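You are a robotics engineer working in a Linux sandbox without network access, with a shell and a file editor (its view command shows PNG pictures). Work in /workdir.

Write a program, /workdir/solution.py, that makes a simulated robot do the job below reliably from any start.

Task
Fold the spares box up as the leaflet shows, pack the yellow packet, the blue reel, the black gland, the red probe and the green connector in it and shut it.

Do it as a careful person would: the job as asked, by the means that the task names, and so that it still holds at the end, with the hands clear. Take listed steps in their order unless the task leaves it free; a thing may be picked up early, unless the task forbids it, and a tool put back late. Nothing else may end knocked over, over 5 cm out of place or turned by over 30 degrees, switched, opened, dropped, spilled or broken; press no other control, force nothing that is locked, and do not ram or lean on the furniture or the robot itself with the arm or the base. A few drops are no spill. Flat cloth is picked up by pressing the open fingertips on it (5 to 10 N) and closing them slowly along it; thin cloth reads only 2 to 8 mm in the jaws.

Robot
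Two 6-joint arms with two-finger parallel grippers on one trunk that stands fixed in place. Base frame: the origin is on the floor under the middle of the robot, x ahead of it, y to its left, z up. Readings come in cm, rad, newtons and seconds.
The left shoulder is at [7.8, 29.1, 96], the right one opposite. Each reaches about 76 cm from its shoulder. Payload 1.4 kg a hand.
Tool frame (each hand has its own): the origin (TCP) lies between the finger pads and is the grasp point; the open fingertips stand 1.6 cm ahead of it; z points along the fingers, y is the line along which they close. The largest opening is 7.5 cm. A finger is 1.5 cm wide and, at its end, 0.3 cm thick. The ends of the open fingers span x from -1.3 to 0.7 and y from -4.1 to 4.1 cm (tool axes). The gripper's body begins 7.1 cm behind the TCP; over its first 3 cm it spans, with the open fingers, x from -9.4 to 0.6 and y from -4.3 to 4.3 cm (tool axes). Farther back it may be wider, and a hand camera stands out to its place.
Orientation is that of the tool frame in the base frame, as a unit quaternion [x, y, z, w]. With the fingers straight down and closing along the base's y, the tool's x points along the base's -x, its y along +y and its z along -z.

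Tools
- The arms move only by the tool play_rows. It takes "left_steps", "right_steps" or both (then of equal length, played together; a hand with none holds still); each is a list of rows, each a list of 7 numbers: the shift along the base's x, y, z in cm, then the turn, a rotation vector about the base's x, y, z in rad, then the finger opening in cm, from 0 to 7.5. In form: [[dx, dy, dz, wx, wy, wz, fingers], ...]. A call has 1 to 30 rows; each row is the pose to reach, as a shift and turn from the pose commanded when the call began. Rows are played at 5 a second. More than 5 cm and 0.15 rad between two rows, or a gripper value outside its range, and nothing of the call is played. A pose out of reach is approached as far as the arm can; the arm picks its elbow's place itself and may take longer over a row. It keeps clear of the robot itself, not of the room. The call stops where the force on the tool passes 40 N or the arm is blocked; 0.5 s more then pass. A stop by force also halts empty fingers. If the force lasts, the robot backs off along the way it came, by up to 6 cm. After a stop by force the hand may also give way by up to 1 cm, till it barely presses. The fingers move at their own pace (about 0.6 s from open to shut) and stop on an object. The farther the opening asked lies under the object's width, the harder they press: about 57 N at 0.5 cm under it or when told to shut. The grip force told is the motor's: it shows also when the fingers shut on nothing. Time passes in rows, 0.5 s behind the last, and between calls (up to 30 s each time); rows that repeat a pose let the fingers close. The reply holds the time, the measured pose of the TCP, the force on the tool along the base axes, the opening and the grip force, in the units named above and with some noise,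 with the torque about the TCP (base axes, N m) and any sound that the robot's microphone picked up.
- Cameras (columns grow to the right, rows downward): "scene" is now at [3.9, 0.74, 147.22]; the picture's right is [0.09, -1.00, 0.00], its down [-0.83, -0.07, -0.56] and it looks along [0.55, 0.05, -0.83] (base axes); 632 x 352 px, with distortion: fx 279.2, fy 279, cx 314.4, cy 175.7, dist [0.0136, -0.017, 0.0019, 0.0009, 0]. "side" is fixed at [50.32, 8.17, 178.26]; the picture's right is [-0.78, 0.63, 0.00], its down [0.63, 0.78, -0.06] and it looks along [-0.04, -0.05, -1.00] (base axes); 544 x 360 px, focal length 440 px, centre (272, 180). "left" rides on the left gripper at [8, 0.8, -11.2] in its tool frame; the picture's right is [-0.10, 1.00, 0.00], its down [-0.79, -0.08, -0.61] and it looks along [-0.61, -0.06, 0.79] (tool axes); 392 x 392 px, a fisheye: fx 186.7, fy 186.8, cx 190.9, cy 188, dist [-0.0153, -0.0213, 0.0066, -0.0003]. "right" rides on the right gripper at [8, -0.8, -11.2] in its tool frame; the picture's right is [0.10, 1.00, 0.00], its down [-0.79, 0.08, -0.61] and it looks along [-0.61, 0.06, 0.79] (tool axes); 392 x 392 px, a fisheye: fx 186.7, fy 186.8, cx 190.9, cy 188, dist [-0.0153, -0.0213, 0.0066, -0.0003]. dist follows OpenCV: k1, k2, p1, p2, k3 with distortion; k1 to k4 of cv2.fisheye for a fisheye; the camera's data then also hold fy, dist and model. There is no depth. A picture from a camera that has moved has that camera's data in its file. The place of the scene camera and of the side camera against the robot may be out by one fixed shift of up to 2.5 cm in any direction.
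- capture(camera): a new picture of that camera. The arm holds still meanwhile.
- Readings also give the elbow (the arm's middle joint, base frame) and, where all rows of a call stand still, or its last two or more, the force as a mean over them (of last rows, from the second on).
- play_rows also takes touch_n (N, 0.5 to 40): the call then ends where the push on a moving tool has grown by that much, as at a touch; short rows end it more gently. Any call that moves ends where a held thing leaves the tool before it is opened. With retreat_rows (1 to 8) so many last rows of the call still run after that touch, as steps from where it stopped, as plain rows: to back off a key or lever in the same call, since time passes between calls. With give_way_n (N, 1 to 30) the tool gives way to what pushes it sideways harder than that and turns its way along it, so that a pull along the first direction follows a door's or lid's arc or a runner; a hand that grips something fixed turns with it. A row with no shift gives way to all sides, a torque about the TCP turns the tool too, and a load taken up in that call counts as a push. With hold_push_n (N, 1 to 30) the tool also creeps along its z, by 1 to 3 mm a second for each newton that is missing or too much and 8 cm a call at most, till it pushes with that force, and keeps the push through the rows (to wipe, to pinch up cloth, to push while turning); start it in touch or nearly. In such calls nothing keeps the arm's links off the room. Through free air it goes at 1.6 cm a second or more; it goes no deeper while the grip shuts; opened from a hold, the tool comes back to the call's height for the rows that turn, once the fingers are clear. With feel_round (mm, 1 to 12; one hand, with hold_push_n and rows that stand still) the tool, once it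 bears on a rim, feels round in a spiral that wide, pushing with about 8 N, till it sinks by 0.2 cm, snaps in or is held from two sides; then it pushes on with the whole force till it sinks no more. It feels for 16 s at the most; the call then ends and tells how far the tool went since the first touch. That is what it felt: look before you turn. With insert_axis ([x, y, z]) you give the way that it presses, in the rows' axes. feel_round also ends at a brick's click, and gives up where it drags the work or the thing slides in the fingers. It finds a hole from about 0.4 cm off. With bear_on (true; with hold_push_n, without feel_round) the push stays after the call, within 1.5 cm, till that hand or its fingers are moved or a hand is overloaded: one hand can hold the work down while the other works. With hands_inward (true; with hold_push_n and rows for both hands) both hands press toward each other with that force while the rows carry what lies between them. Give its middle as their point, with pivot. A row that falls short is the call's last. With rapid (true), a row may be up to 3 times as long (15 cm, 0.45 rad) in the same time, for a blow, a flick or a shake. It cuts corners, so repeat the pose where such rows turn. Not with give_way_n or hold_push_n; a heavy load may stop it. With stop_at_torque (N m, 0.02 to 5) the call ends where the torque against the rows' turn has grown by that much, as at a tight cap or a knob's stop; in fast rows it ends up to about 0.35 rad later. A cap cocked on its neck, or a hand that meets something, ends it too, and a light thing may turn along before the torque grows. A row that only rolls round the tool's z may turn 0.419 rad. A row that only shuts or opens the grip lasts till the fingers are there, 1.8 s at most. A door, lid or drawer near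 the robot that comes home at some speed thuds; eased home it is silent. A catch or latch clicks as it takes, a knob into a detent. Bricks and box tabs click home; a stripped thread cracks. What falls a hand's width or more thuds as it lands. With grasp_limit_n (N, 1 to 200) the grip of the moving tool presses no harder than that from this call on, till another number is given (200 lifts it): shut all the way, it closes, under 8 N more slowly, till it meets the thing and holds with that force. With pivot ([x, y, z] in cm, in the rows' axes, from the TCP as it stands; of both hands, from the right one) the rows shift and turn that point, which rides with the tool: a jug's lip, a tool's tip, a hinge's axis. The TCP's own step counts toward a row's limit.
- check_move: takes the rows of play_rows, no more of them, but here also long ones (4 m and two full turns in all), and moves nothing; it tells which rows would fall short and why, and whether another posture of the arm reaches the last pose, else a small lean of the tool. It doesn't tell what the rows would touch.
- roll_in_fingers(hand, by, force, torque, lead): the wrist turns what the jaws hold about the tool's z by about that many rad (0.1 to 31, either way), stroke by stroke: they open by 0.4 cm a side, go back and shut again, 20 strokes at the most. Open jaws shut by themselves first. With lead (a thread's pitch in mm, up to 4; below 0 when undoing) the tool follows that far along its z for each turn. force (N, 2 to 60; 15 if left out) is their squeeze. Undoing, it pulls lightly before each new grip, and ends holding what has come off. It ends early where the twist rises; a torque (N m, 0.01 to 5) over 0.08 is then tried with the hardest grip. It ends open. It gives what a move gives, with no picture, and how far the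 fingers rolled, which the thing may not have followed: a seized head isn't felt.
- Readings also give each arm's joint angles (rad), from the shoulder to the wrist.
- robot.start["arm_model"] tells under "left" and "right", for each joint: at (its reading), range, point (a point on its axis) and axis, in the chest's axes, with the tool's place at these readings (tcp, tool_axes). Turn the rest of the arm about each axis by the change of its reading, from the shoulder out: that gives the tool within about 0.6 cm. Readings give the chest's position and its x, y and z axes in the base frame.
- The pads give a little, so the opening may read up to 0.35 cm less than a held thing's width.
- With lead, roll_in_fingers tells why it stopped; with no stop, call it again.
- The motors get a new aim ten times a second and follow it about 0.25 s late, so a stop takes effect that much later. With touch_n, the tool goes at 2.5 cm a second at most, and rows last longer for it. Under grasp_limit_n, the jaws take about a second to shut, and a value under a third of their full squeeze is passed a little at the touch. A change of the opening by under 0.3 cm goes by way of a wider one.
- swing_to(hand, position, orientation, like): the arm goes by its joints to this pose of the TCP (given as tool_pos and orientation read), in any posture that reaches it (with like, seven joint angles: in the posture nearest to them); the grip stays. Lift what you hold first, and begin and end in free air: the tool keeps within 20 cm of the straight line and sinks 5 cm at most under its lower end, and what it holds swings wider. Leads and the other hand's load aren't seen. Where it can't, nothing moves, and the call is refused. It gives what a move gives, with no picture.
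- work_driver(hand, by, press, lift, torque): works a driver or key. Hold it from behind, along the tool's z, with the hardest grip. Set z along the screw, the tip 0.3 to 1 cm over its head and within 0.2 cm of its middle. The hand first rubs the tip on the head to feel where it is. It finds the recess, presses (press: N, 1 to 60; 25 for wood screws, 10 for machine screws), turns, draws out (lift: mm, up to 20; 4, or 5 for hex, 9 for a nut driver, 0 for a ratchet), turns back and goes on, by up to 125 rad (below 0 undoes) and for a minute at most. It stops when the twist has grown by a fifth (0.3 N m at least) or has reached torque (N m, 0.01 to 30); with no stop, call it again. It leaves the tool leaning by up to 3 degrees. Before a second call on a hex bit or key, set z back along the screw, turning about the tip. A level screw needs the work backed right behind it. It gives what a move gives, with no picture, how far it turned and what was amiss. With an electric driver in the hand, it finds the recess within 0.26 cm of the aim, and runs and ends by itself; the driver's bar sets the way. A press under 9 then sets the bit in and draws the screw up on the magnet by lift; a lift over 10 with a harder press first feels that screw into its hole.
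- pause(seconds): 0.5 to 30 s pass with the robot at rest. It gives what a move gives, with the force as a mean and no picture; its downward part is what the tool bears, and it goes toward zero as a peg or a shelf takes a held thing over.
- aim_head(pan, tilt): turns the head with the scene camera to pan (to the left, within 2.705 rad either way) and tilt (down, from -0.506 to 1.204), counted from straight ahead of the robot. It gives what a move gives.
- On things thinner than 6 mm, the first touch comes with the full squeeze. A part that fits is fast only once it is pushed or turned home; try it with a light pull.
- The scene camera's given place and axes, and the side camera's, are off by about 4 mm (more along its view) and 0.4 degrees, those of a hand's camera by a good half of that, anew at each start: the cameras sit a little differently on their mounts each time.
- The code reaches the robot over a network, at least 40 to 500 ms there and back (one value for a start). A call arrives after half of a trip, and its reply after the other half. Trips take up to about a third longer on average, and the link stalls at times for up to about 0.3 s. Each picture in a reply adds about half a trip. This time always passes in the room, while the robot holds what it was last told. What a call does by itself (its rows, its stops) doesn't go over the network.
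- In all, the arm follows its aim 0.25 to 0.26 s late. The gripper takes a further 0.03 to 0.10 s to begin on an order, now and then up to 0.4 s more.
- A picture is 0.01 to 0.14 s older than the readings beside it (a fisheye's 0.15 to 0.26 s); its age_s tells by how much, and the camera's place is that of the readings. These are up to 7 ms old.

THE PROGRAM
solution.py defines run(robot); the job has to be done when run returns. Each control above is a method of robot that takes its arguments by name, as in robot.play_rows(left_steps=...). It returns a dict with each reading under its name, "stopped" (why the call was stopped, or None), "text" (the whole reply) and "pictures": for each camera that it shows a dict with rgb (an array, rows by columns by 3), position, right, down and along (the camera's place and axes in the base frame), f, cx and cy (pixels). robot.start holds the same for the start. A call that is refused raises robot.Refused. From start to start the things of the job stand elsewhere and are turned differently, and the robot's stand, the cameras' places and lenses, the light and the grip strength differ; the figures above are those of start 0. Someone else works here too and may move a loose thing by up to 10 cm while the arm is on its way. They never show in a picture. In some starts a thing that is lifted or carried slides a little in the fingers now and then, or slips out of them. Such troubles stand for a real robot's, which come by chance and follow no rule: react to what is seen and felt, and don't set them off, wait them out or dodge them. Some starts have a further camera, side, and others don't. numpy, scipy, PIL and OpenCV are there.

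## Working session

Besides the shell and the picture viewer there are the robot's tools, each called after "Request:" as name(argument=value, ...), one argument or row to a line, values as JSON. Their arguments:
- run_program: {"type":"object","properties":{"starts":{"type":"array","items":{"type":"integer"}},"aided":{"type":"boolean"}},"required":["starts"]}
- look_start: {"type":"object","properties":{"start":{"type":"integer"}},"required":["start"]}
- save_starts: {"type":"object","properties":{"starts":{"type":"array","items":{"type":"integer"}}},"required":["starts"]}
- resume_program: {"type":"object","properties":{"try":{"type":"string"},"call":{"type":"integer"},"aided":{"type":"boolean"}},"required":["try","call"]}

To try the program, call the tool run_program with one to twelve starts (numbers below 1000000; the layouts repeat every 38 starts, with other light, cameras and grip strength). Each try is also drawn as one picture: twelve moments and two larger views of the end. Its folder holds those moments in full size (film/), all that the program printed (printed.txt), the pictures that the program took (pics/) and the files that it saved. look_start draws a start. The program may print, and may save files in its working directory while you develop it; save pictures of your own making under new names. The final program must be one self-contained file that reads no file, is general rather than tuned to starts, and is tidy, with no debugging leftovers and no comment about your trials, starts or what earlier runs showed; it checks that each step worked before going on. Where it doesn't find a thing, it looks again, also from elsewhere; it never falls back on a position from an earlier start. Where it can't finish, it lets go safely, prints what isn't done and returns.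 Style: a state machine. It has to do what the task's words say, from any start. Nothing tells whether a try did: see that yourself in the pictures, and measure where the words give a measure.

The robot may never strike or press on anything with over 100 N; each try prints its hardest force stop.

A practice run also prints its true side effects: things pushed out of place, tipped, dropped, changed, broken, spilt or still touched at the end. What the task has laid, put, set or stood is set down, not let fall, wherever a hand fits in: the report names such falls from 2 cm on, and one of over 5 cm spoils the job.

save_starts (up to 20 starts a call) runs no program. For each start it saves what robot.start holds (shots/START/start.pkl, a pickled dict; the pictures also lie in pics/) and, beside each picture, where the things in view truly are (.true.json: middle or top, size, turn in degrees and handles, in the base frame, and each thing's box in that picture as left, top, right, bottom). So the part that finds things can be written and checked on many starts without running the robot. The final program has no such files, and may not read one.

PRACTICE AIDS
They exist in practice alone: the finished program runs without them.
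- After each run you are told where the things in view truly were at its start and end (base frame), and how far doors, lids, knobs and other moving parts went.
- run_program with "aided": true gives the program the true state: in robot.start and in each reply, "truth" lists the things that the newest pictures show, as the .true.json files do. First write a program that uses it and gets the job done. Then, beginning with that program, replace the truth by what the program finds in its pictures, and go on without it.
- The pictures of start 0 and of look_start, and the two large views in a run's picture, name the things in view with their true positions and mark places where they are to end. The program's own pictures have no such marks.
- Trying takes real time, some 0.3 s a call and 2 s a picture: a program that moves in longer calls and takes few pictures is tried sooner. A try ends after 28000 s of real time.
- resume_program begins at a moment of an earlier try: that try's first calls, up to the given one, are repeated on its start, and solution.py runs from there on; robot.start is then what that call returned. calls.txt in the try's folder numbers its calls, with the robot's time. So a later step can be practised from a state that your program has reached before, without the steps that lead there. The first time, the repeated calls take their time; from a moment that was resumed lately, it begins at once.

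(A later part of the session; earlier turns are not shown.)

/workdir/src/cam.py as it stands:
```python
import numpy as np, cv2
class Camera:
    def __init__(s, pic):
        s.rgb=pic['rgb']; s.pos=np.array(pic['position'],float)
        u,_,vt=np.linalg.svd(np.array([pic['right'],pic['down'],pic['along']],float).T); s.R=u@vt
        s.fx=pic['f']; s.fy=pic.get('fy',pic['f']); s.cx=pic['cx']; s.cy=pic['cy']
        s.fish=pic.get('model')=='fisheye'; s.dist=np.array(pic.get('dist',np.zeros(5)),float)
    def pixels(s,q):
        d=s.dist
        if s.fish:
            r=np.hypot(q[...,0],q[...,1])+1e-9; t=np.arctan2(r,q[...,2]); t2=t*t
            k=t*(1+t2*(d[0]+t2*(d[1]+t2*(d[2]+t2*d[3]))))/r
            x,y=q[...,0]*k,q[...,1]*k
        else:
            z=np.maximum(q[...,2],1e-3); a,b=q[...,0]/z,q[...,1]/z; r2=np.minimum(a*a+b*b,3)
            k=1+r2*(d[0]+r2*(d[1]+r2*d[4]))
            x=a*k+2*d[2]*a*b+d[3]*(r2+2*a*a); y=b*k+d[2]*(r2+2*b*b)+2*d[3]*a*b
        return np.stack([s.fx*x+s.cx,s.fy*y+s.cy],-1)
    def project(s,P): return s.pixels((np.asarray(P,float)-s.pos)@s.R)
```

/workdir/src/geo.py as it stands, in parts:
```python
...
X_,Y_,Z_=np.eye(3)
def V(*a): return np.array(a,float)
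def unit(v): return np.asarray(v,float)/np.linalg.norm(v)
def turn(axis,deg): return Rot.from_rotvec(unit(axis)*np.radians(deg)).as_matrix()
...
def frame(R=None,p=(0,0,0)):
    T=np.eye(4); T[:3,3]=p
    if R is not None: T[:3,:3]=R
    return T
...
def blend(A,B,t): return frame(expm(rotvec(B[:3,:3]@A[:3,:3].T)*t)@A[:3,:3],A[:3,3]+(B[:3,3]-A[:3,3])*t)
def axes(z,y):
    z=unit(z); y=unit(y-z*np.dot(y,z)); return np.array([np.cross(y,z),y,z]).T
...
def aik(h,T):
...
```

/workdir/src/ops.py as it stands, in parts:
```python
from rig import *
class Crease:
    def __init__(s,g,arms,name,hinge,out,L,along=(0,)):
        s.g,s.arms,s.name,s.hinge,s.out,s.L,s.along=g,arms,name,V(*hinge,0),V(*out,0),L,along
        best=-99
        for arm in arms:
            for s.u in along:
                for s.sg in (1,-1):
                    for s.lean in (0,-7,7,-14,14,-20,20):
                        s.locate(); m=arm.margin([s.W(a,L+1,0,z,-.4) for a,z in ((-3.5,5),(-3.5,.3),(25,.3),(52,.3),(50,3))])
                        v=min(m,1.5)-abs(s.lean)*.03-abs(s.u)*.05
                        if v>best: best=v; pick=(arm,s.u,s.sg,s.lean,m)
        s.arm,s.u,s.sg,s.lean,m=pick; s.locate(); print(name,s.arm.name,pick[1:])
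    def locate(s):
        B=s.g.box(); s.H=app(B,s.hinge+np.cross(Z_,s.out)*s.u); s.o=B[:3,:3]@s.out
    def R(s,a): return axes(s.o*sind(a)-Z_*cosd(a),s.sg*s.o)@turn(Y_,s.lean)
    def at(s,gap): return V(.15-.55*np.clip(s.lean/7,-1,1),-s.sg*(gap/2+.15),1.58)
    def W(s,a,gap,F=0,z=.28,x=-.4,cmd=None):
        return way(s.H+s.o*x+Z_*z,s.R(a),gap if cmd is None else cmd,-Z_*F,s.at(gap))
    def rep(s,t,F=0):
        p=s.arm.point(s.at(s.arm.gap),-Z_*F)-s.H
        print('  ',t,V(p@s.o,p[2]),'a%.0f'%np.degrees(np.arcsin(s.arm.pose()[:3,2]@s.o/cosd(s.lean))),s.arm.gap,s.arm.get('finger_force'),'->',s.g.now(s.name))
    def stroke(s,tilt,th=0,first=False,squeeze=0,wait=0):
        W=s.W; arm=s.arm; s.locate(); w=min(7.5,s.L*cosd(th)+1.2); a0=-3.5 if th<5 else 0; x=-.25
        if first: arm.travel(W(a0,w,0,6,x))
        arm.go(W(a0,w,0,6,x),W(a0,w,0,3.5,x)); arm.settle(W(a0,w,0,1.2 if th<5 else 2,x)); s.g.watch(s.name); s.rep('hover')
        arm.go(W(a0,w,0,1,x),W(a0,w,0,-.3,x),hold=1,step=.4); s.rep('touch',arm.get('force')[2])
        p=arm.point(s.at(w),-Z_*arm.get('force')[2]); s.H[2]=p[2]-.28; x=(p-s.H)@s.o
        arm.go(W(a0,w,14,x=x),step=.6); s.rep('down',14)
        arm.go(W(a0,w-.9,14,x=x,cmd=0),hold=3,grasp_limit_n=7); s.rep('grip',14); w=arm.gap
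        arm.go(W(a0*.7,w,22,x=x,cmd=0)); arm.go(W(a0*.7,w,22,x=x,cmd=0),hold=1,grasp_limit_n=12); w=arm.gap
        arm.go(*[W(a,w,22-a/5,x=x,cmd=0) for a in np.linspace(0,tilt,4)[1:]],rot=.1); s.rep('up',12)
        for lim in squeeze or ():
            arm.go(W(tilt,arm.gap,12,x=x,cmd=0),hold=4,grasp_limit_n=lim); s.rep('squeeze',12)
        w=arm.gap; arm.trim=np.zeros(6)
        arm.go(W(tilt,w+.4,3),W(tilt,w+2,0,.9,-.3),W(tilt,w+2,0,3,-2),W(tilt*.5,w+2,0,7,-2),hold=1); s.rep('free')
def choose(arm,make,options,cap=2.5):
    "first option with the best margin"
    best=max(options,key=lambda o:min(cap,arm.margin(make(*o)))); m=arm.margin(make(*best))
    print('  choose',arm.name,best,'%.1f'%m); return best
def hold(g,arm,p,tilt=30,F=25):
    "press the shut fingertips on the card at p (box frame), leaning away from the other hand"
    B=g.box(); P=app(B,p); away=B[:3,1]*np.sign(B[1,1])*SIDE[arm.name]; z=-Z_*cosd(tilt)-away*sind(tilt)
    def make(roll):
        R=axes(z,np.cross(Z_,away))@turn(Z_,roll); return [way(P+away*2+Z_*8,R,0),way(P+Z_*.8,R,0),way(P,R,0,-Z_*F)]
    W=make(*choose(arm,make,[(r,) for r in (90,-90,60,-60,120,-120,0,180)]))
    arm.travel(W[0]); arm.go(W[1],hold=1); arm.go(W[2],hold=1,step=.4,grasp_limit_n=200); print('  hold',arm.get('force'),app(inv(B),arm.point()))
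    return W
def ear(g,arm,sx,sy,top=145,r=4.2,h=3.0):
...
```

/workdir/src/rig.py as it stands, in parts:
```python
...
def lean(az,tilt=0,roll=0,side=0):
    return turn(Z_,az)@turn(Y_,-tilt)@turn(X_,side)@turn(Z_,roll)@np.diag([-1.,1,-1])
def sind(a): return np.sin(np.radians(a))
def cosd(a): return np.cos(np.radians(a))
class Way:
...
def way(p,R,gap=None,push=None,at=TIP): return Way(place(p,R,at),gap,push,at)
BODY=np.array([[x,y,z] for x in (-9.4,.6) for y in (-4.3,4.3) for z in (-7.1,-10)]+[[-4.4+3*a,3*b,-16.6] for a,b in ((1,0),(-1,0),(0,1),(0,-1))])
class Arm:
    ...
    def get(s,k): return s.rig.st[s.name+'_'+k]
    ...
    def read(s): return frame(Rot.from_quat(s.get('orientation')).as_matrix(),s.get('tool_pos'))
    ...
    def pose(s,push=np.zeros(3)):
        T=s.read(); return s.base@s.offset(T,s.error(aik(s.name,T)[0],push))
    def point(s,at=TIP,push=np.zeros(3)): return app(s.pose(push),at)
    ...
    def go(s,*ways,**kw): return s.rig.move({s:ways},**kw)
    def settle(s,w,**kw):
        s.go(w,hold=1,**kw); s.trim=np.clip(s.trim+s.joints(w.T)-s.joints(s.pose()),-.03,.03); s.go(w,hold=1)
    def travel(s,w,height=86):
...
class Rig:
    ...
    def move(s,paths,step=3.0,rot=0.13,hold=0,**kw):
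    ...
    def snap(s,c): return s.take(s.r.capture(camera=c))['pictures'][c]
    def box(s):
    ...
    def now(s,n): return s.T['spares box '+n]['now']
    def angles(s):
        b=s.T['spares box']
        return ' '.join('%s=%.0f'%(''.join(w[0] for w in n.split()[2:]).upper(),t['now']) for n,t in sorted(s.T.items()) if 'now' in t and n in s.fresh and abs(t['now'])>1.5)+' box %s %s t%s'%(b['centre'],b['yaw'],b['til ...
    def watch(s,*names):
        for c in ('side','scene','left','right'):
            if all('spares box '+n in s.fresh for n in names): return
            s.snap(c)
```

```bash
cd /workdir
cat > an6.py <<'E'
import sys; sys.path.insert(0,'src')
from geo import *
from rig import BODY
CX=np.arange(46,31,-2.); CY=np.arange(16,-9,-4.)
def tip(p,R,off): return frame(R,np.asarray(p,float)-R@off)
def margin(h,Ts,yaw):
    B=np.array([[frame(turn(Z_,yaw),(x,y,72)) for y in CY] for x in CX])
    T=B[:,:,None]@np.array(Ts); m=aik(h,T)[1]
    P=np.einsum('...ij,kj->...ki',T[...,:3,:3],BODY)+T[...,None,:3,3]
    m=np.minimum(m,np.maximum(P[...,0]-16.5,P[...,2]-90).min(-1))
    return m.min(-1)
def stroke(H,o,L,sg,l0,l1,top=54):
    o=V(*o,0); out=[]
    for a,z in ((-3.5,4),(-3.5,.3),(top/2,.3),(top,.3),(top,3)):
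        t=np.radians(a); R=axes(o*np.sin(t)-Z_*np.cos(t),sg*o); R=R@turn(Y_,l0+(l1-l0)*max(a,0)/top)
        out.append(tip(V(*H,z),R,V(.15,-sg*((L+1) if a<10 else 2)/2,1.58)))
    return out
def S(Hs,o,L,l0,l1): return [stroke(H,o,L,sg,a,b) for H in Hs for sg in (1,-1) for a in l0 for b in l1]
def show(ops,yaw):
    M=[np.max([margin(h,o,yaw) for o in opts for h in hs],0) for name,hs,opts in ops]
    print('%d '%yaw+''.join('%-22s'%n for n,h,_ in ops))
    for i,x in enumerate(CX): print('%2d '%x+''.join(''.join('%3d'%np.clip(np.floor(v),-9,9) if v>0 else '  .' for v in m[i])+'|' for m in M))
print('cy',CY); L=('left',);R=('right',)
l0=(0,);l1=(-20,-10,0,10,20)
for yaw in (165,180,195,210):
    show([('far',L+R,S([(-9.15,y) for y in (-5,0,5)],(-1,0),5.1,l0,l1)),('near',L+R,S([(9.15,y) for y in (-5,0,5)],(1,0),5.1,l0,l1)),('inner',L,S([(x,-12.9) for x in (-2,2,7.7)],(0,-1),5,l0,l1)),
     ('flap',R,S([(x,25.57) for x in (-5,0,5)],(0,1),4.3,l0,l1)),('farwing',R,S([(-8.68,y) for y in (19,22)],(-1,0),4.3,l0,l1)),('nearwing',R,S([(8.68,y) for y in (19,22)],(1,0),4.3,l0,l1))],yaw)
E
python an6.py
```

```text
cy [16. 12.  8.  4.  0. -4. -8.]
165 far                   near                  inner                 flap                  farwing               nearwing              
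46   .  .  .  .  .  .  0|  .  .  .  .  .  .  .|  9  9  8  9  8  6  3|  .  .  1  4  6  9  8|  .  0  2  3  4  5  5|  2  2  2  1  1  0  1|
44   .  .  .  .  .  .  0|  .  .  .  0  1  1  0|  9  9  8  9  8  7  4|  .  .  1  4  6  9  9|  0  2  4  5  6  6  7|  4  4  3  3  2  1  2|
42   1  0  .  .  .  .  0|  .  .  1  3  3  2  2|  9  9  9  9  8  8  5|  .  .  2  4  7  9  9|  2  4  5  7  8  8  9|  4  4  4  4  3  3  2|
40   3  2  0  .  .  1  2|  .  1  3  4  4  4  3|  9  9  9  9  8  8  5|  .  0  2  5  7  9  9|  4  6  7  9  9  9  9|  2  2  2  2  2  2  2|
38   5  3  2  1  1  3  4|  0  3  3  3  4  4  4|  9  9  9  9  8  7  4|  .  0  2  5  7  9  9|  5  7  9  9  9  9  9|  0  0  0  0  0  0  0|
36   6  5  4  3  2  4  6|  1  1  2  2  3  4  4|  9  9  9  9  8  7  4|  .  1  3  5  8  9  9|  7  9  9  9  9  9  9|  .  .  .  .  .  .  .|
34   8  6  5  4  4  6  8|  1  1  1  2  2  2  2|  9  9  9  8  8  7  4|  .  1  3  5  8  9  9|  8  8  8  8  8  8  8|  .  .  .  .  .  .  .|
32   8  8  6  4  6  8  9|  0  0  0  0  0  0  0|  9  9  9  8  8  6  3|  .  1  3  6  8  9  9|  7  8  8  8  8  8  7|  .  .  .  .  .  .  .|
180 far                   near                  inner                 flap                  farwing               nearwing              
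46   .  .  .  .  .  .  .|  .  .  .  .  .  .  .|  9  8  8  6  3  0  .|  0  3  7  8  8  9  8|  .  .  .  .  0  0  0|  .  .  .  .  .  .  .|
44   1  0  0  .  .  .  0|  .  .  .  .  .  .  .|  9  8  9  6  4  0  .|  0  4  7  8  8  9  9|  .  0  1  1  2  2  2|  .  .  .  .  .  .  .|
42   3  2  2  0  .  0  2|  0  0  .  .  .  .  .|  9  8  9  6  4  1  .|  1  4  7  8  9  9  9|  0  2  3  3  4  4  4|  .  .  0  0  .  .  .|
40   5  4  3  2  1  2  3|  1  1  .  .  .  .  .|  9  9  9  6  4  1  .|  1  4  7  9  9  9  9|  1  2  3  4  6  6  6|  .  .  0  1  1  0  0|
38   5  4  3  2  0  2  3|  2  0  0  0  0  0  0|  9  9  9  6  4  1  .|  1  4  7  9  9  9  9|  1  2  3  5  6  7  8|  0  0  0  1  2  1  1|
36   7  6  4  2  0  2  4|  2  2  2  2  1  2  2|  9  9  9  6  4  1  .|  2  4  7  9  9  9  9|  1  3  5  7  8  9  9|  1  1  1  1  2  2  2|
34   9  7  6  4  2  4  6|  0  0  0  0  0  0  0|  9  9  9  6  4  1  .|  2  4  7  9  9  9  9|  3  5  7  9  9  9  8|  1  1  1  1  1  1  1|
32   9  9  8  6  3  6  8|  .  .  .  .  .  .  .|  9  9  9  6  4  2  .|  2  4  7  9  9  9  9|  5  7  9  9  9  8  7|  .  .  .  .  .  .  .|
195 far                   near                  inner                 flap                  farwing               nearwing              
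46   2  1  0  .  .  .  .|  .  .  .  .  .  .  .|  8  5  3  0  .  .  .|  3  4  5  5  6  5  5|  .  .  .  .  .  .  .|  .  .  .  .  .  .  .|
44   2  1  0  .  .  .  .|  0  0  0  1  1  0  .|  8  6  3  1  .  .  .|  4  6  7  7  7  7  7|  .  .  .  .  .  .  .|  .  .  .  .  .  .  .|
42   3  2  0  .  .  .  .|  1  1  2  2  3  3  1|  9  6  4  1  .  .  .|  5  8  8  8  8  9  9|  .  .  .  .  .  .  .|  .  .  .  .  .  .  .|
40   5  4  2  1  .  .  0|  2  3  3  4  4  4  3|  9  6  4  2  .  .  .|  6  8  8  8  9  9  9|  .  .  .  .  .  0  1|  .  .  .  .  .  .  .|
38   7  6  4  3  1  1  2|  3  4  4  4  4  3  3|  9  7  4  2  0  .  .|  7  8  9  8  9  9  9|  .  .  .  0  1  2  3|  .  .  .  .  .  .  .|
36   8  7  6  4  2  3  4|  4  4  4  4  3  2  2|  9  7  4  2  0  .  .|  8  8  9  9  9  9  9|  .  0  1  2  3  4  5|  .  .  .  .  .  .  0|
34   9  9  8  6  4  4  5|  2  2  2  2  2  2  1|  9  7  5  2  0  0  .|  7  8  9  9  9  9  9|  0  2  3  4  5  6  6|  .  .  .  .  .  0  1|
32   9  9  9  8  6  4  6|  0  0  0  0  0  0  0|  9  8  5  3  0  .  .|  7  8  9  9  9  9  9|  2  3  5  6  7  8  8|  .  0  0  0  0  1  2|
210 far                   near                  inner                 flap                  farwing               nearwing              
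46   1  0  .  .  .  .  .|  3  4  5  6  5  4  0|  3  1  0  .  .  .  .|  .  .  .  .  .  .  .|  .  .  .  .  .  .  .|  .  .  .  .  .  .  .|
44   3  2  1  0  .  .  .|  4  5  7  8  7  5  1|  3  1  0  .  .  .  .|  .  .  .  0  0  0  0|  .  .  .  .  .  .  .|  .  .  .  .  .  .  .|
42   5  4  3  2  0  .  .|  5  7  7  7  7  6  2|  4  2  0  .  .  .  .|  .  0  1  2  2  2  2|  .  .  .  .  .  .  .|  .  .  .  .  .  .  .|
40   7  6  5  3  2  0  .|  6  8  8  8  5  5  3|  4  2  0  0  .  .  .|  0  2  3  4  4  4  4|  .  .  .  .  .  .  .|  .  .  .  .  .  .  .|
38   9  8  7  5  4  2  0|  7  8  8  6  6  3  3|  5  3  1  1  .  .  .|  2  4  5  6  6  6  6|  .  .  .  .  .  .  0|  .  .  .  .  .  .  .|
36   9  9  9  7  5  3  2|  6  6  6  6  4  4  1|  6  4  1  0  .  .  .|  4  6  7  8  8  8  8|  .  .  .  .  .  1  2|  .  .  .  .  .  .  .|
34   9  9  9  9  7  5  4|  4  4  4  4  3  2  1|  6  4  2  0  0  .  .|  6  7  8  9  9  9  9|  .  .  .  .  1  2  4|  .  .  .  .  .  .  0|
32   9  9  9  9  8  7  6|  2  2  2  2  2  0  0|  6  5  3  1  .  .  .|  8  8  9  9  9  9  9|  .  .  .  0  2  4  4|  .  .  .  .  .  0  1|
```

```bash
cd /workdir
python - <<'E'
s=open('/workdir/src/ops.py').read()
b=s.index("def choose")
s='''from rig import *
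class Crease:
    def __init__(s,g,arms,name,hinge,out,L,along=(0,),top=53):
        s.g,s.arms,s.name,s.hinge,s.out,s.L,s.along,s.top=g,arms,name,V(*hinge,0),V(*out,0),L,along,top
        best=-99
        for arm in arms:
            for s.u in along:
                for s.sg in (1,-1):
                    for s.lean in (0,-10,10,-20):
                        s.locate(); m=arm.margin([s.W(a,L+1 if a<30 else 2,0,z,-.4) for a,z in ((-3.5,5),(-3.5,.3),(25,.3),(top,.3),(top,3))])
                        v=min(m,2)-abs(s.lean)*.03-abs(s.u)*.05
                        if v>best: best=v; pick=(arm,s.u,s.sg,s.lean,m)
        s.arm,s.u,s.sg,s.lean,m=pick; s.locate(); print(name,s.arm.name,pick[1:])
    def locate(s):
        B=s.g.box(); s.H=app(B,s.hinge+np.cross(Z_,s.out)*s.u); s.o=B[:3,:3]@s.out
    def R(s,a): return axes(s.o*sind(a)-Z_*cosd(a),s.sg*s.o)@turn(Y_,s.lean*max(a,0)/s.top)
    def at(s,gap): return V(.15-.55*np.sign(s.lean),-s.sg*(gap/2+.15),1.58)
    def W(s,a,gap,F=0,z=.28,x=-.4,cmd=None):
        return way(s.H+s.o*x+Z_*z,s.R(a),gap if cmd is None else cmd,-Z_*F,s.at(gap))
    def rep(s,t,F=0):
        p=s.arm.point(s.at(s.arm.gap),-Z_*F)-s.H; y=s.arm.pose(-Z_*F)[:3,1]*s.sg
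        print(' %s(%.2f %.2f a%.0f g%.2f f%.0f)>%.0f'%(t,p@s.o,p[2],np.degrees(np.arcsin(y[2])),s.arm.gap,s.arm.get('finger_force'),s.g.now(s.name)),end='')
    def stroke(s,tilt,th=0,first=False):
        W=s.W; arm=s.arm; s.locate(); w=s.L+1.2; a0=-3.5 if th<25 else 0; x=-.3
        if first: arm.travel(W(a0,w,0,6,x))
        arm.go(W(a0,w,0,6,x),W(a0,w,0,3.5,x)); arm.settle(W(a0,w,0,1.3,x)); s.g.watch(s.name)
        arm.go(W(a0,w,0,1,x),W(a0,w,0,-.3,x),hold=1,step=.4); s.rep('touch',arm.get('force')[2])
        p=arm.point(s.at(w),-Z_*arm.get('force')[2]); s.H[2]=p[2]-.28; x=(p-s.H)@s.o
        arm.go(W(a0,w,14,x=x),step=.6)
        arm.go(W(a0,s.L*cosd(th)+.2,14,x=x,cmd=0),hold=3+int(th/15),grasp_limit_n=7); s.rep('grip',14); w=arm.gap
        arm.go(W(a0*.7,w,22,x=x,cmd=0)); arm.go(W(a0*.7,w,22,x=x,cmd=0),hold=1,grasp_limit_n=12); w=arm.gap
        arm.go(*[W(a,w,22-a/5,x=x,cmd=0) for a in np.linspace(0,tilt,4)[1:]],rot=.1); s.rep('up',12)
        if arm.gap<s.L*.7:
            arm.go(W(tilt,arm.gap*.5,12,x=x,cmd=0),hold=3,grasp_limit_n=25); s.rep('squeeze',12)
        w=arm.gap; held=arm.get('finger_force')>3 and w>.12; arm.trim=np.zeros(6)
        arm.go(W(tilt,w+.4,3),W(tilt,w+2,0,.9,-.3),W(tilt,w+2,0,3,-2),W(tilt*.5,w+2,0,7,-2),hold=1); print(' rest',s.g.now(s.name))
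        return tilt+np.degrees(np.arccos(min(1,max(0,w+.3*(w>1)-.25*(w<=1))/s.L))) if held else 0
    def set(s,goal=130):
        th=0
        for k in range(6):
            peak=s.stroke(s.top,th,k==0)
            if peak>goal: return True
            th=max(th,.57*peak-12)
def drag(g,x,y,yaw):
    B=g.box(); G=frame(turn(Z_,yaw),(x,y,72)); ends=sorted([V(0,-10,.28),V(0,18,.28)],key=lambda p:-app(B,p)[1]); R={}; P={}
    for arm,p in zip(g.arms,ends):
        def make(tilt):
            d=app(B,p)+app(G,p)-2*V(6,30*SIDE[arm.name],0); return [way(app(T,p)+Z_*z,lean(np.degrees(np.arctan2(d[1],d[0])),tilt),0) for T in (B,G) for z in (5,0)]
        W=make(*choose(arm,make,[(t,) for t in (0,10,20,30)],2)); R[arm]=W[0].T[:3,:3]; P[arm]=p; arm.travel(W[0])
    def both(T,z,F=0,drag=0,**kw): g.move({a:[way(app(t,P[a])+Z_*z,R[a],0,-Z_*F+drag*F*unit(app(G,P[a])-app(B,P[a]))) for t in T] for a in g.arms},**kw)
    both([B],1); both([B],-.5,step=.4,grasp_limit_n=200); both([B],0,8,step=.6)
    both([blend(B,G,t) for t in np.linspace(0,1,5)[1:]],0,8,.35,step=1.2); both([G],0,8); both([G],0,0,step=.6); both([G],6)
    print('drag',g.angles())
def park(g,*arms):
    for a in arms or g.arms: a.travel(way((30,30*SIDE[a.name],92),lean(0)))
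'''+s[b:]
s=s.replace("arm.go(W[1],hold=1); arm.go(W[2]","arm.go(W[1],hold=1); arm.go(Way(frame(None,-Z_*.5)@W[2].T),step=.4); arm.go(W[2]")
open('/workdir/src/ops.py','w').write(s)
E
cat > solution.py <<'E'
import sys; sys.path.insert(0,'/workdir/src')
from ops import *
def run(robot):
    g=Rig(robot,33); park(g)
    drag(g,40,7,197); park(g,g.right)
    for n,sx in (('left',-1),('right',1)):
        Crease(g,[g.left],n+' side',(9.15*sx,0),(sx,0),5.1,(0,-2,2,-4,4)).set()
    park(g,g.left)
    W=hold(g,g.right,V(0,4,.28))
    ear(g,g.left,-1,-1); ear(g,g.left,1,-1)
    g.right.go(W[1],W[0]); park(g)
    W=hold(g,g.left,V(0,-2,.28))
    ear(g,g.right,-1,1); ear(g,g.right,1,1)
    g.left.go(W[1],W[0]); park(g)
    g.snap('side'); print(g.angles())
E
```

```text
(no output)
```

Request:
run_program(
  starts=[33],
  aided=true,
)

```text
start 33: the program ran to its end; ended at 275 s after 162 calls; force stops 0; side effects: none; picture: runs/033_start33/film.png
truly, at the start (base frame, cm): spares box middle [39.9, 2.1, 72.1], turned -176.0 degrees; yellow packet middle [37.2, 27.1, 73.0], turned 24.0 degrees; spares box inside top [39.9, 1.9, 72.3], turned -176.0 degrees; blue reel middle [60.2, 26.9, 72.9], turned -42.0 degrees; black gland middle [33.8, 36.4, 73.1], turned 178.0 degrees; red probe middle [52.7, -43.5, 73.0], turned 3.0 degrees; green connector middle [60.2, -18.3, 73.0], turned -63.0 degrees; surge arrester socket middle [37.0, -58.5, 74.3], turned -83.0 degrees; black plug-in fuse middle [35.0, -66.0, 73.1], turned -86.0 degrees; black fuse holder middle [50.0, -60.5, 75.1], turned -94.0 degrees; red fuse holder middle [50.0, -66.5, 75.1], turned -85.0 degrees; red plug-in fuse middle [35.0, -72.0, 73.1], turned -98.0 degrees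; spares box right front ear middle [27.5, 11.0, 72.1], turned to -0.0 degrees (shut 90.0, open 0.0); spares box inner wall middle [38.8, 17.5, 72.1], turned to -0.0 degrees (shut 90.0, open 0.0); spares box wall top middle [39.0, 14.7, 72.1], turned to -0.0 degrees (shut 90.0, open 0.0); spares box front wall middle [39.2, 11.8, 72.1], turned to -0.0 degrees (shut 90.0, open 0.0)
truly, at the end (base frame, cm): spares box middle [42.6, 9.5, 72.2], turned -156.0 degrees; yellow packet middle [36.0, 28.8, 73.0], turned 27.0 degrees; spares box inside top [42.6, 9.4, 72.3], turned -156.0 degrees; blue reel middle [60.2, 26.9, 72.9], turned -42.0 degrees; black gland middle [33.8, 36.4, 73.1], turned 178.0 degrees; red probe middle [52.7, -43.5, 73.0], turned 3.0 degrees; green connector middle [61.0, -18.0, 73.0], turned -81.0 degrees; spares box inner wall middle [36.2, 23.6, 72.2], turned to 0.0 degrees (shut 90.0, open 0.0); spares box wall top middle [37.4, 21.0, 72.2], turned to 0.0 degrees (shut 90.0, open 0.0); spares box right front ear middle [32.3, 13.7, 75.5], turned to 65.8 degrees (shut 90.0, open 0.0); spares box front wall middle [38.6, 18.4, 72.2], turned to 0.0 degrees (shut 90.0, open 0.0); spares box left front ear middle [46.0, 20.2, 75.3], turned to 58.3 degrees (shut 90.0, open 0.0); spares box right lid wing middle [40.7, -12.4, 72.2], turned to 0.3 degrees (shut 90.0, open 0.0); spares box right side middle [33.3, 5.4, 74.5], turned to 67.2 degrees (shut 90.0, open 0.0); spares box left side middle [51.6, 13.6, 74.6], turned to 73.5 degrees (shut 90.0, open 0.0); spares box lid flap middle [53.9, -15.7, 72.2], turned to 0.3 degrees (shut 90.0, open 0.0)
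truly, parts that move: spares box right front ear turns from 90 (shut) to 0 (open) degrees: -0 at the start, -1.9 to 128.6 on the way, 65.8 at the end; spares box inner wall turns from 90 (shut) to 0 (open) degrees: -0 at the start, -0 to -0 on the way, 0 at the end; spares box wall top turns from 90 (shut) to 0 (open) degrees: -0 at the start, -0 to 0.3 on the way, 0 at the end; spares box front wall turns from 90 (shut) to 0 (open) degrees: -0 at the start, -0 to 2.1 on the way, 0 at the end; spares box right lid wing turns from 90 (shut) to 0 (open) degrees: 0 at the start, 0 to 0.3 on the way, 0.3 at the end; spares box lid flap turns from 90 (shut) to 0 (open) degrees: 0 at the start, 0 to 0.3 on the way, 0.3 at the end; spares box lid turns from 90 (shut) to 0 (open) degrees: 0 at the start, -0.1 to 0.1 on the way, 0 at the end; spares box right back ear turns from 90 (shut) to 0 (open) degrees: 0 at the start, 0 to 131.9 on the way, 67.7 at the end
35 f4)>38 up(-0.27 0.38 a50 g0.70 f14)>131 squeeze(-0.30 0.32 a51 g0.61 f22)>132 rest 73.0
right side left (-4, -1, -10, np.float64(2.2434240130277985))
 touch(-0.39 0.21 a-4 g6.31 f0)>0 grip(-0.24 0.21 a-4 g5.13 f6)>0 up(-0.10 0.29 a53 g4.69 f10)>56 rest 24.0
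 touch(-0.30 0.19 a0 g6.29 f0)>24 grip(-0.03 0.24 a0 g4.61 f6)>24 up(-0.10 0.64 a53 g3.78 f10)>85 rest 41.5
 touch(-0.29 0.20 a0 g6.30 f0)>42 grip(-0.05 0.20 a-0 g3.55 f2)>46 up(-1.41 0.21 a49 g1.68 f24)>117 squeeze(-1.45 0.22 a49 g1.81 f25)>116 rest 62.5
 touch(-0.41 0.20 a-0 g6.29 f0)>62 grip(-0.26 0.20 a0 g3.42 f0)>62 up(-1.76 0.25 a48 g1.55 f14)>118 squeeze(-1.77 0.26 a48 g1.52 f25)>119 rest 66.8
 touch(-0.27 0.19 a-0 g6.28 f0)>67 grip(-0.10 0.24 a0 g3.30 f0)>66 up(-1.56 0.25 a47 g1.65 f16)>116 squeeze(-1.57 0.22 a47 g1.69 f24)>116 rest 67.0
 touch(-0.36 0.20 a-0 g6.32 f0)>67 grip(-0.19 0.23 a1 g3.42 f0)>67 up(-1.45 0.22 a48 g1.26 f23)>121 squeeze(-1.43 0.23 a48 g1.35 f25)>120 rest 68.8
  choose right (0,) 4.0
  hold [-1.0, -1.2, 26.6] [ 0.33  4.44 -0.37]
  choose left (70, 0) 9.0
   LFE=37 LS=89 RS=69 box [42.5, 9.6, 72.1] -156.0 t0 [2.2, 0.2, -1.1]
   LFE=80 LS=91 RS=69 box [42.5, 9.6, 72.1] -156.0 t0 [0.5, 2.1, -0.9]
   LFE=125 LS=83 RS=69 box [42.5, 9.6, 72.1] -156.0 t0 [-3.0, 1.5, 1.7]
left front ear LFE=65 LS=73 RS=69 box [42.5, 9.6, 72.1] -156.0 t0
  choose left (70, 0) 4.8
   LS=73 RFE=29 RS=92 box [42.5, 9.6, 72.1] -156.0 t0 [-1.4, -0.2, 0.3]
   LS=73 RFE=70 RS=92 box [42.5, 9.6, 72.1] -156.0 t0 [-2.7, 0.1, 1.6]
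   LS=73 RFE=129 RS=66 box [42.5, 9.6, 72.1] -156.0 t0 [0.4, 1.3, 0.5]
right front ear LS=73 RFE=66 RS=64 box [42.5, 9.6, 72.1] -156.0 t0
  choose left (90,) 14.6
  hold [-1.7, -0.4, 24.7] [-0.01 -2.73 -0.43]
  choose right (70, 24) 2.0
   LBE=30 LFE=58 LS=92 RFE=66 RS=64 box [42.6, 9.5, 72.1] -156.0 t0 [1.4, 0.8, 0.6]
   LBE=76 LFE=58 LS=92 RFE=66 RS=64 box [42.6, 9.5, 72.1] -156.0 t0 [1.5, -0.3, 0.9]
   LBE=136 LFE=58 LS=86 RFE=66 RS=64 box [42.6, 9.5, 72.1] -156.0 t0 [-1.3, -1.0, 0.4]
left back ear LBE=69 LFE=58 LS=85 RFE=66 RS=64 box [42.6, 9.5, 72.1] -156.0 t0
  choose right (70, 0) 1.8
   LFE=58 LS=85 RBE=32 RFE=66 RS=92 box [42.6, 9.5, 72.1] -156.0 t0 [-1.6, -1.2, 0.8]
   LFE=58 LS=85 RBE=75 RFE=66 RS=92 box [42.6, 9.5, 72.1] -156.0 t0 [-2.6, -2.8, 1.3]
   LFE=58 LS=85 RBE=132 RFE=66 RS=71 box [42.6, 9.5, 72.1] -156.0 t0 [2.1, 0.6, 0.2]
right back ear LFE=58 LS=85 RBE=68 RFE=66 RS=67 box [42.6, 9.5, 72.1] -156.0 t0
LFE=58 LS=74 RFE=66 RS=67 box [42.6, 9.5, 72.2] -156.0 t0
```

```bash
cd /workdir && head -16 $(ls -d runs/* | tail -1)/printed.txt
```

```text
  choose left (0,) 10.9
  choose right (0,) 4.7
drag  box [40.3, 5.9, 72.2] -167.0 t0
left side left (4, 1, 0, np.float64(1.8796576709031925))
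 touch(-0.38 0.31 a-3 g6.28 f0)>0 grip(0.29 0.07 a-2 g5.04 f1)>1 up(-0.03 0.43 a53 g4.63 f9)>55 rest 23.2
 touch(-0.31 0.17 a0 g6.29 f0)>23 grip(-0.17 0.24 a0 g4.94 f7)>23 up(-0.06 0.54 a53 g4.38 f7)>76 rest 35.7
 touch(-0.38 0.18 a0 g6.34 f1)>36 grip(-0.21 0.18 a-0 g4.35 f4)>38 up(-0.27 0.38 a50 g0.70 f14)>131 squeeze(-0.30 0.32 a51 g0.61 f22)>132 rest 73.0
right side left (-4, -1, -10, np.float64(2.2434240130277985))
 touch(-0.39 0.21 a-4 g6.31 f0)>0 grip(-0.24 0.21 a-4 g5.13 f6)>0 up(-0.10 0.29 a53 g4.69 f10)>56 rest 24.0
 touch(-0.30 0.19 a0 g6.29 f0)>24 grip(-0.03 0.24 a0 g4.61 f6)>24 up(-0.10 0.64 a53 g3.78 f10)>85 rest 41.5
 touch(-0.29 0.20 a0 g6.30 f0)>42 grip(-0.05 0.20 a-0 g3.55 f2)>46 up(-1.41 0.21 a49 g1.68 f24)>117 squeeze(-1.45 0.22 a49 g1.81 f25)>116 rest 62.5
 touch(-0.41 0.20 a-0 g6.29 f0)>62 grip(-0.26 0.20 a0 g3.42 f0)>62 up(-1.76 0.25 a48 g1.55 f14)>118 squeeze(-1.77 0.26 a48 g1.52 f25)>119 rest 66.8
 touch(-0.27 0.19 a-0 g6.28 f0)>67 grip(-0.10 0.24 a0 g3.30 f0)>66 up(-1.56 0.25 a47 g1.65 f16)>116 squeeze(-1.57 0.22 a47 g1.69 f24)>116 rest 67.0
 touch(-0.36 0.20 a-0 g6.32 f0)>67 grip(-0.19 0.23 a1 g3.42 f0)>67 up(-1.45 0.22 a48 g1.26 f23)>121 squeeze(-1.43 0.23 a48 g1.35 f25)>120 rest 68.8
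  choose right (0,) 4.0
  hold [-1.0, -1.2, 26.6] [ 0.33  4.44 -0.37]
```

```bash
cd /workdir && ls -la . src cal && cat solution.py
```

```text
.:
total 7272
drwxr-xr-x  9 agent agent    4096 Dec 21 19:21 .
drwxr-xr-x 22 root  root     4096 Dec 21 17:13 ..
-rw-r--r--  1 agent agent    1144 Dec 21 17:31 an1.py
-rw-r--r--  1 agent agent    2009 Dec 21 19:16 an10.py
-rw-r--r--  1 agent agent    1320 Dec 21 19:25 an11.py
-rw-r--r--  1 agent agent    1875 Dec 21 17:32 an2.py
-rw-r--r--  1 agent agent     553 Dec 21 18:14 an3.py
-rw-r--r--  1 agent agent     810 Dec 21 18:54 an4.py
-rw-r--r--  1 agent agent     332 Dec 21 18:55 an5.py
-rw-r--r--  1 agent agent    1698 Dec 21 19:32 an6.py
-rw-r--r--  1 agent agent     660 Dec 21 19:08 an7.py
-rw-r--r--  1 agent agent    2180 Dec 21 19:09 an8.py
-rw-r--r--  1 agent agent    1382 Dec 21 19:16 an9.py
-rw-r--r--  1 agent agent 7328284 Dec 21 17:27 avg.npy
drwxr-xr-x  2 agent agent    4096 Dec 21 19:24 cal
-rw-r--r--  1 agent agent     865 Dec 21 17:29 e1.py
-rw-r--r--  1 agent agent    1262 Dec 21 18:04 fing.py
-rw-r--r--  1 agent agent     845 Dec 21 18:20 ov.py
drwxr-xr-x  2 agent agent    4096 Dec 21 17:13 pics
-rw-r--r--  1 agent agent    1686 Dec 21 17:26 rect.py
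drwxr-xr-x 34 agent agent    4096 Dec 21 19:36 runs
drwxr-xr-x 40 agent agent    4096 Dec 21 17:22 shots
-rw-r--r--  1 agent agent     550 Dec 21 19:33 solution.py
drwxr-xr-x  3 agent agent    4096 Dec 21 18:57 src
drwxr-xr-x  3 agent agent    4096 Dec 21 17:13 start0
-rw-r--r--  1 agent agent    1219 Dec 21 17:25 tools.py
drwxr-xr-x  2 agent agent    4096 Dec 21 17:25 v

cal:
total 1024
drwxr-xr-x 2 agent agent   4096 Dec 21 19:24 .
drwxr-xr-x 9 agent agent   4096 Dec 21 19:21 ..
-rw-r--r-- 1 agent agent    783 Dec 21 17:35 2.pkl
-rw-r--r-- 1 agent agent    739 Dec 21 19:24 25.pkl
-rw-r--r-- 1 agent agent    951 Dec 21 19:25 33.pkl
-rw-r--r-- 1 agent agent 208412 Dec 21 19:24 views_25.pkl
-rw-r--r-- 1 agent agent 815345 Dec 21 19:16 views_33.pkl

src:
total 52
drwxr-xr-x 3 agent agent  4096 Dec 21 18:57 .
drwxr-xr-x 9 agent agent  4096 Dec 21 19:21 ..
drwxr-xr-x 2 agent agent  4096 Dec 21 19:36 __pycache__
-rw-r--r-- 1 agent agent  2881 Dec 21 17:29 blank.py
-rw-r--r-- 1 agent agent   995 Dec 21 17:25 cam.py
-rw-r--r-- 1 agent agent 10018 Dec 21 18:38 dev.py
-rw-r--r-- 1 agent agent  3176 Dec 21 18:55 geo.py
-rw-r--r-- 1 agent agent  5669 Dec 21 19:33 ops.py
-rw-r--r-- 1 agent agent  6708 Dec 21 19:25 rig.py
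import sys; sys.path.insert(0,'/workdir/src')
from ops import *
def run(robot):
    g=Rig(robot,33); park(g)
    drag(g,40,7,197); park(g,g.right)
    for n,sx in (('left',-1),('right',1)):
        Crease(g,[g.left],n+' side',(9.15*sx,0),(sx,0),5.1,(0,-2,2,-4,4)).set()
    park(g,g.left)
    W=hold(g,g.right,V(0,4,.28))
    ear(g,g.left,-1,-1); ear(g,g.left,1,-1)
    g.right.go(W[1],W[0]); park(g)
    W=hold(g,g.left,V(0,-2,.28))
    ear(g,g.right,-1,1); ear(g,g.right,1,1)
    g.left.go(W[1],W[0]); park(g)
    g.snap('side'); print(g.angles())
```

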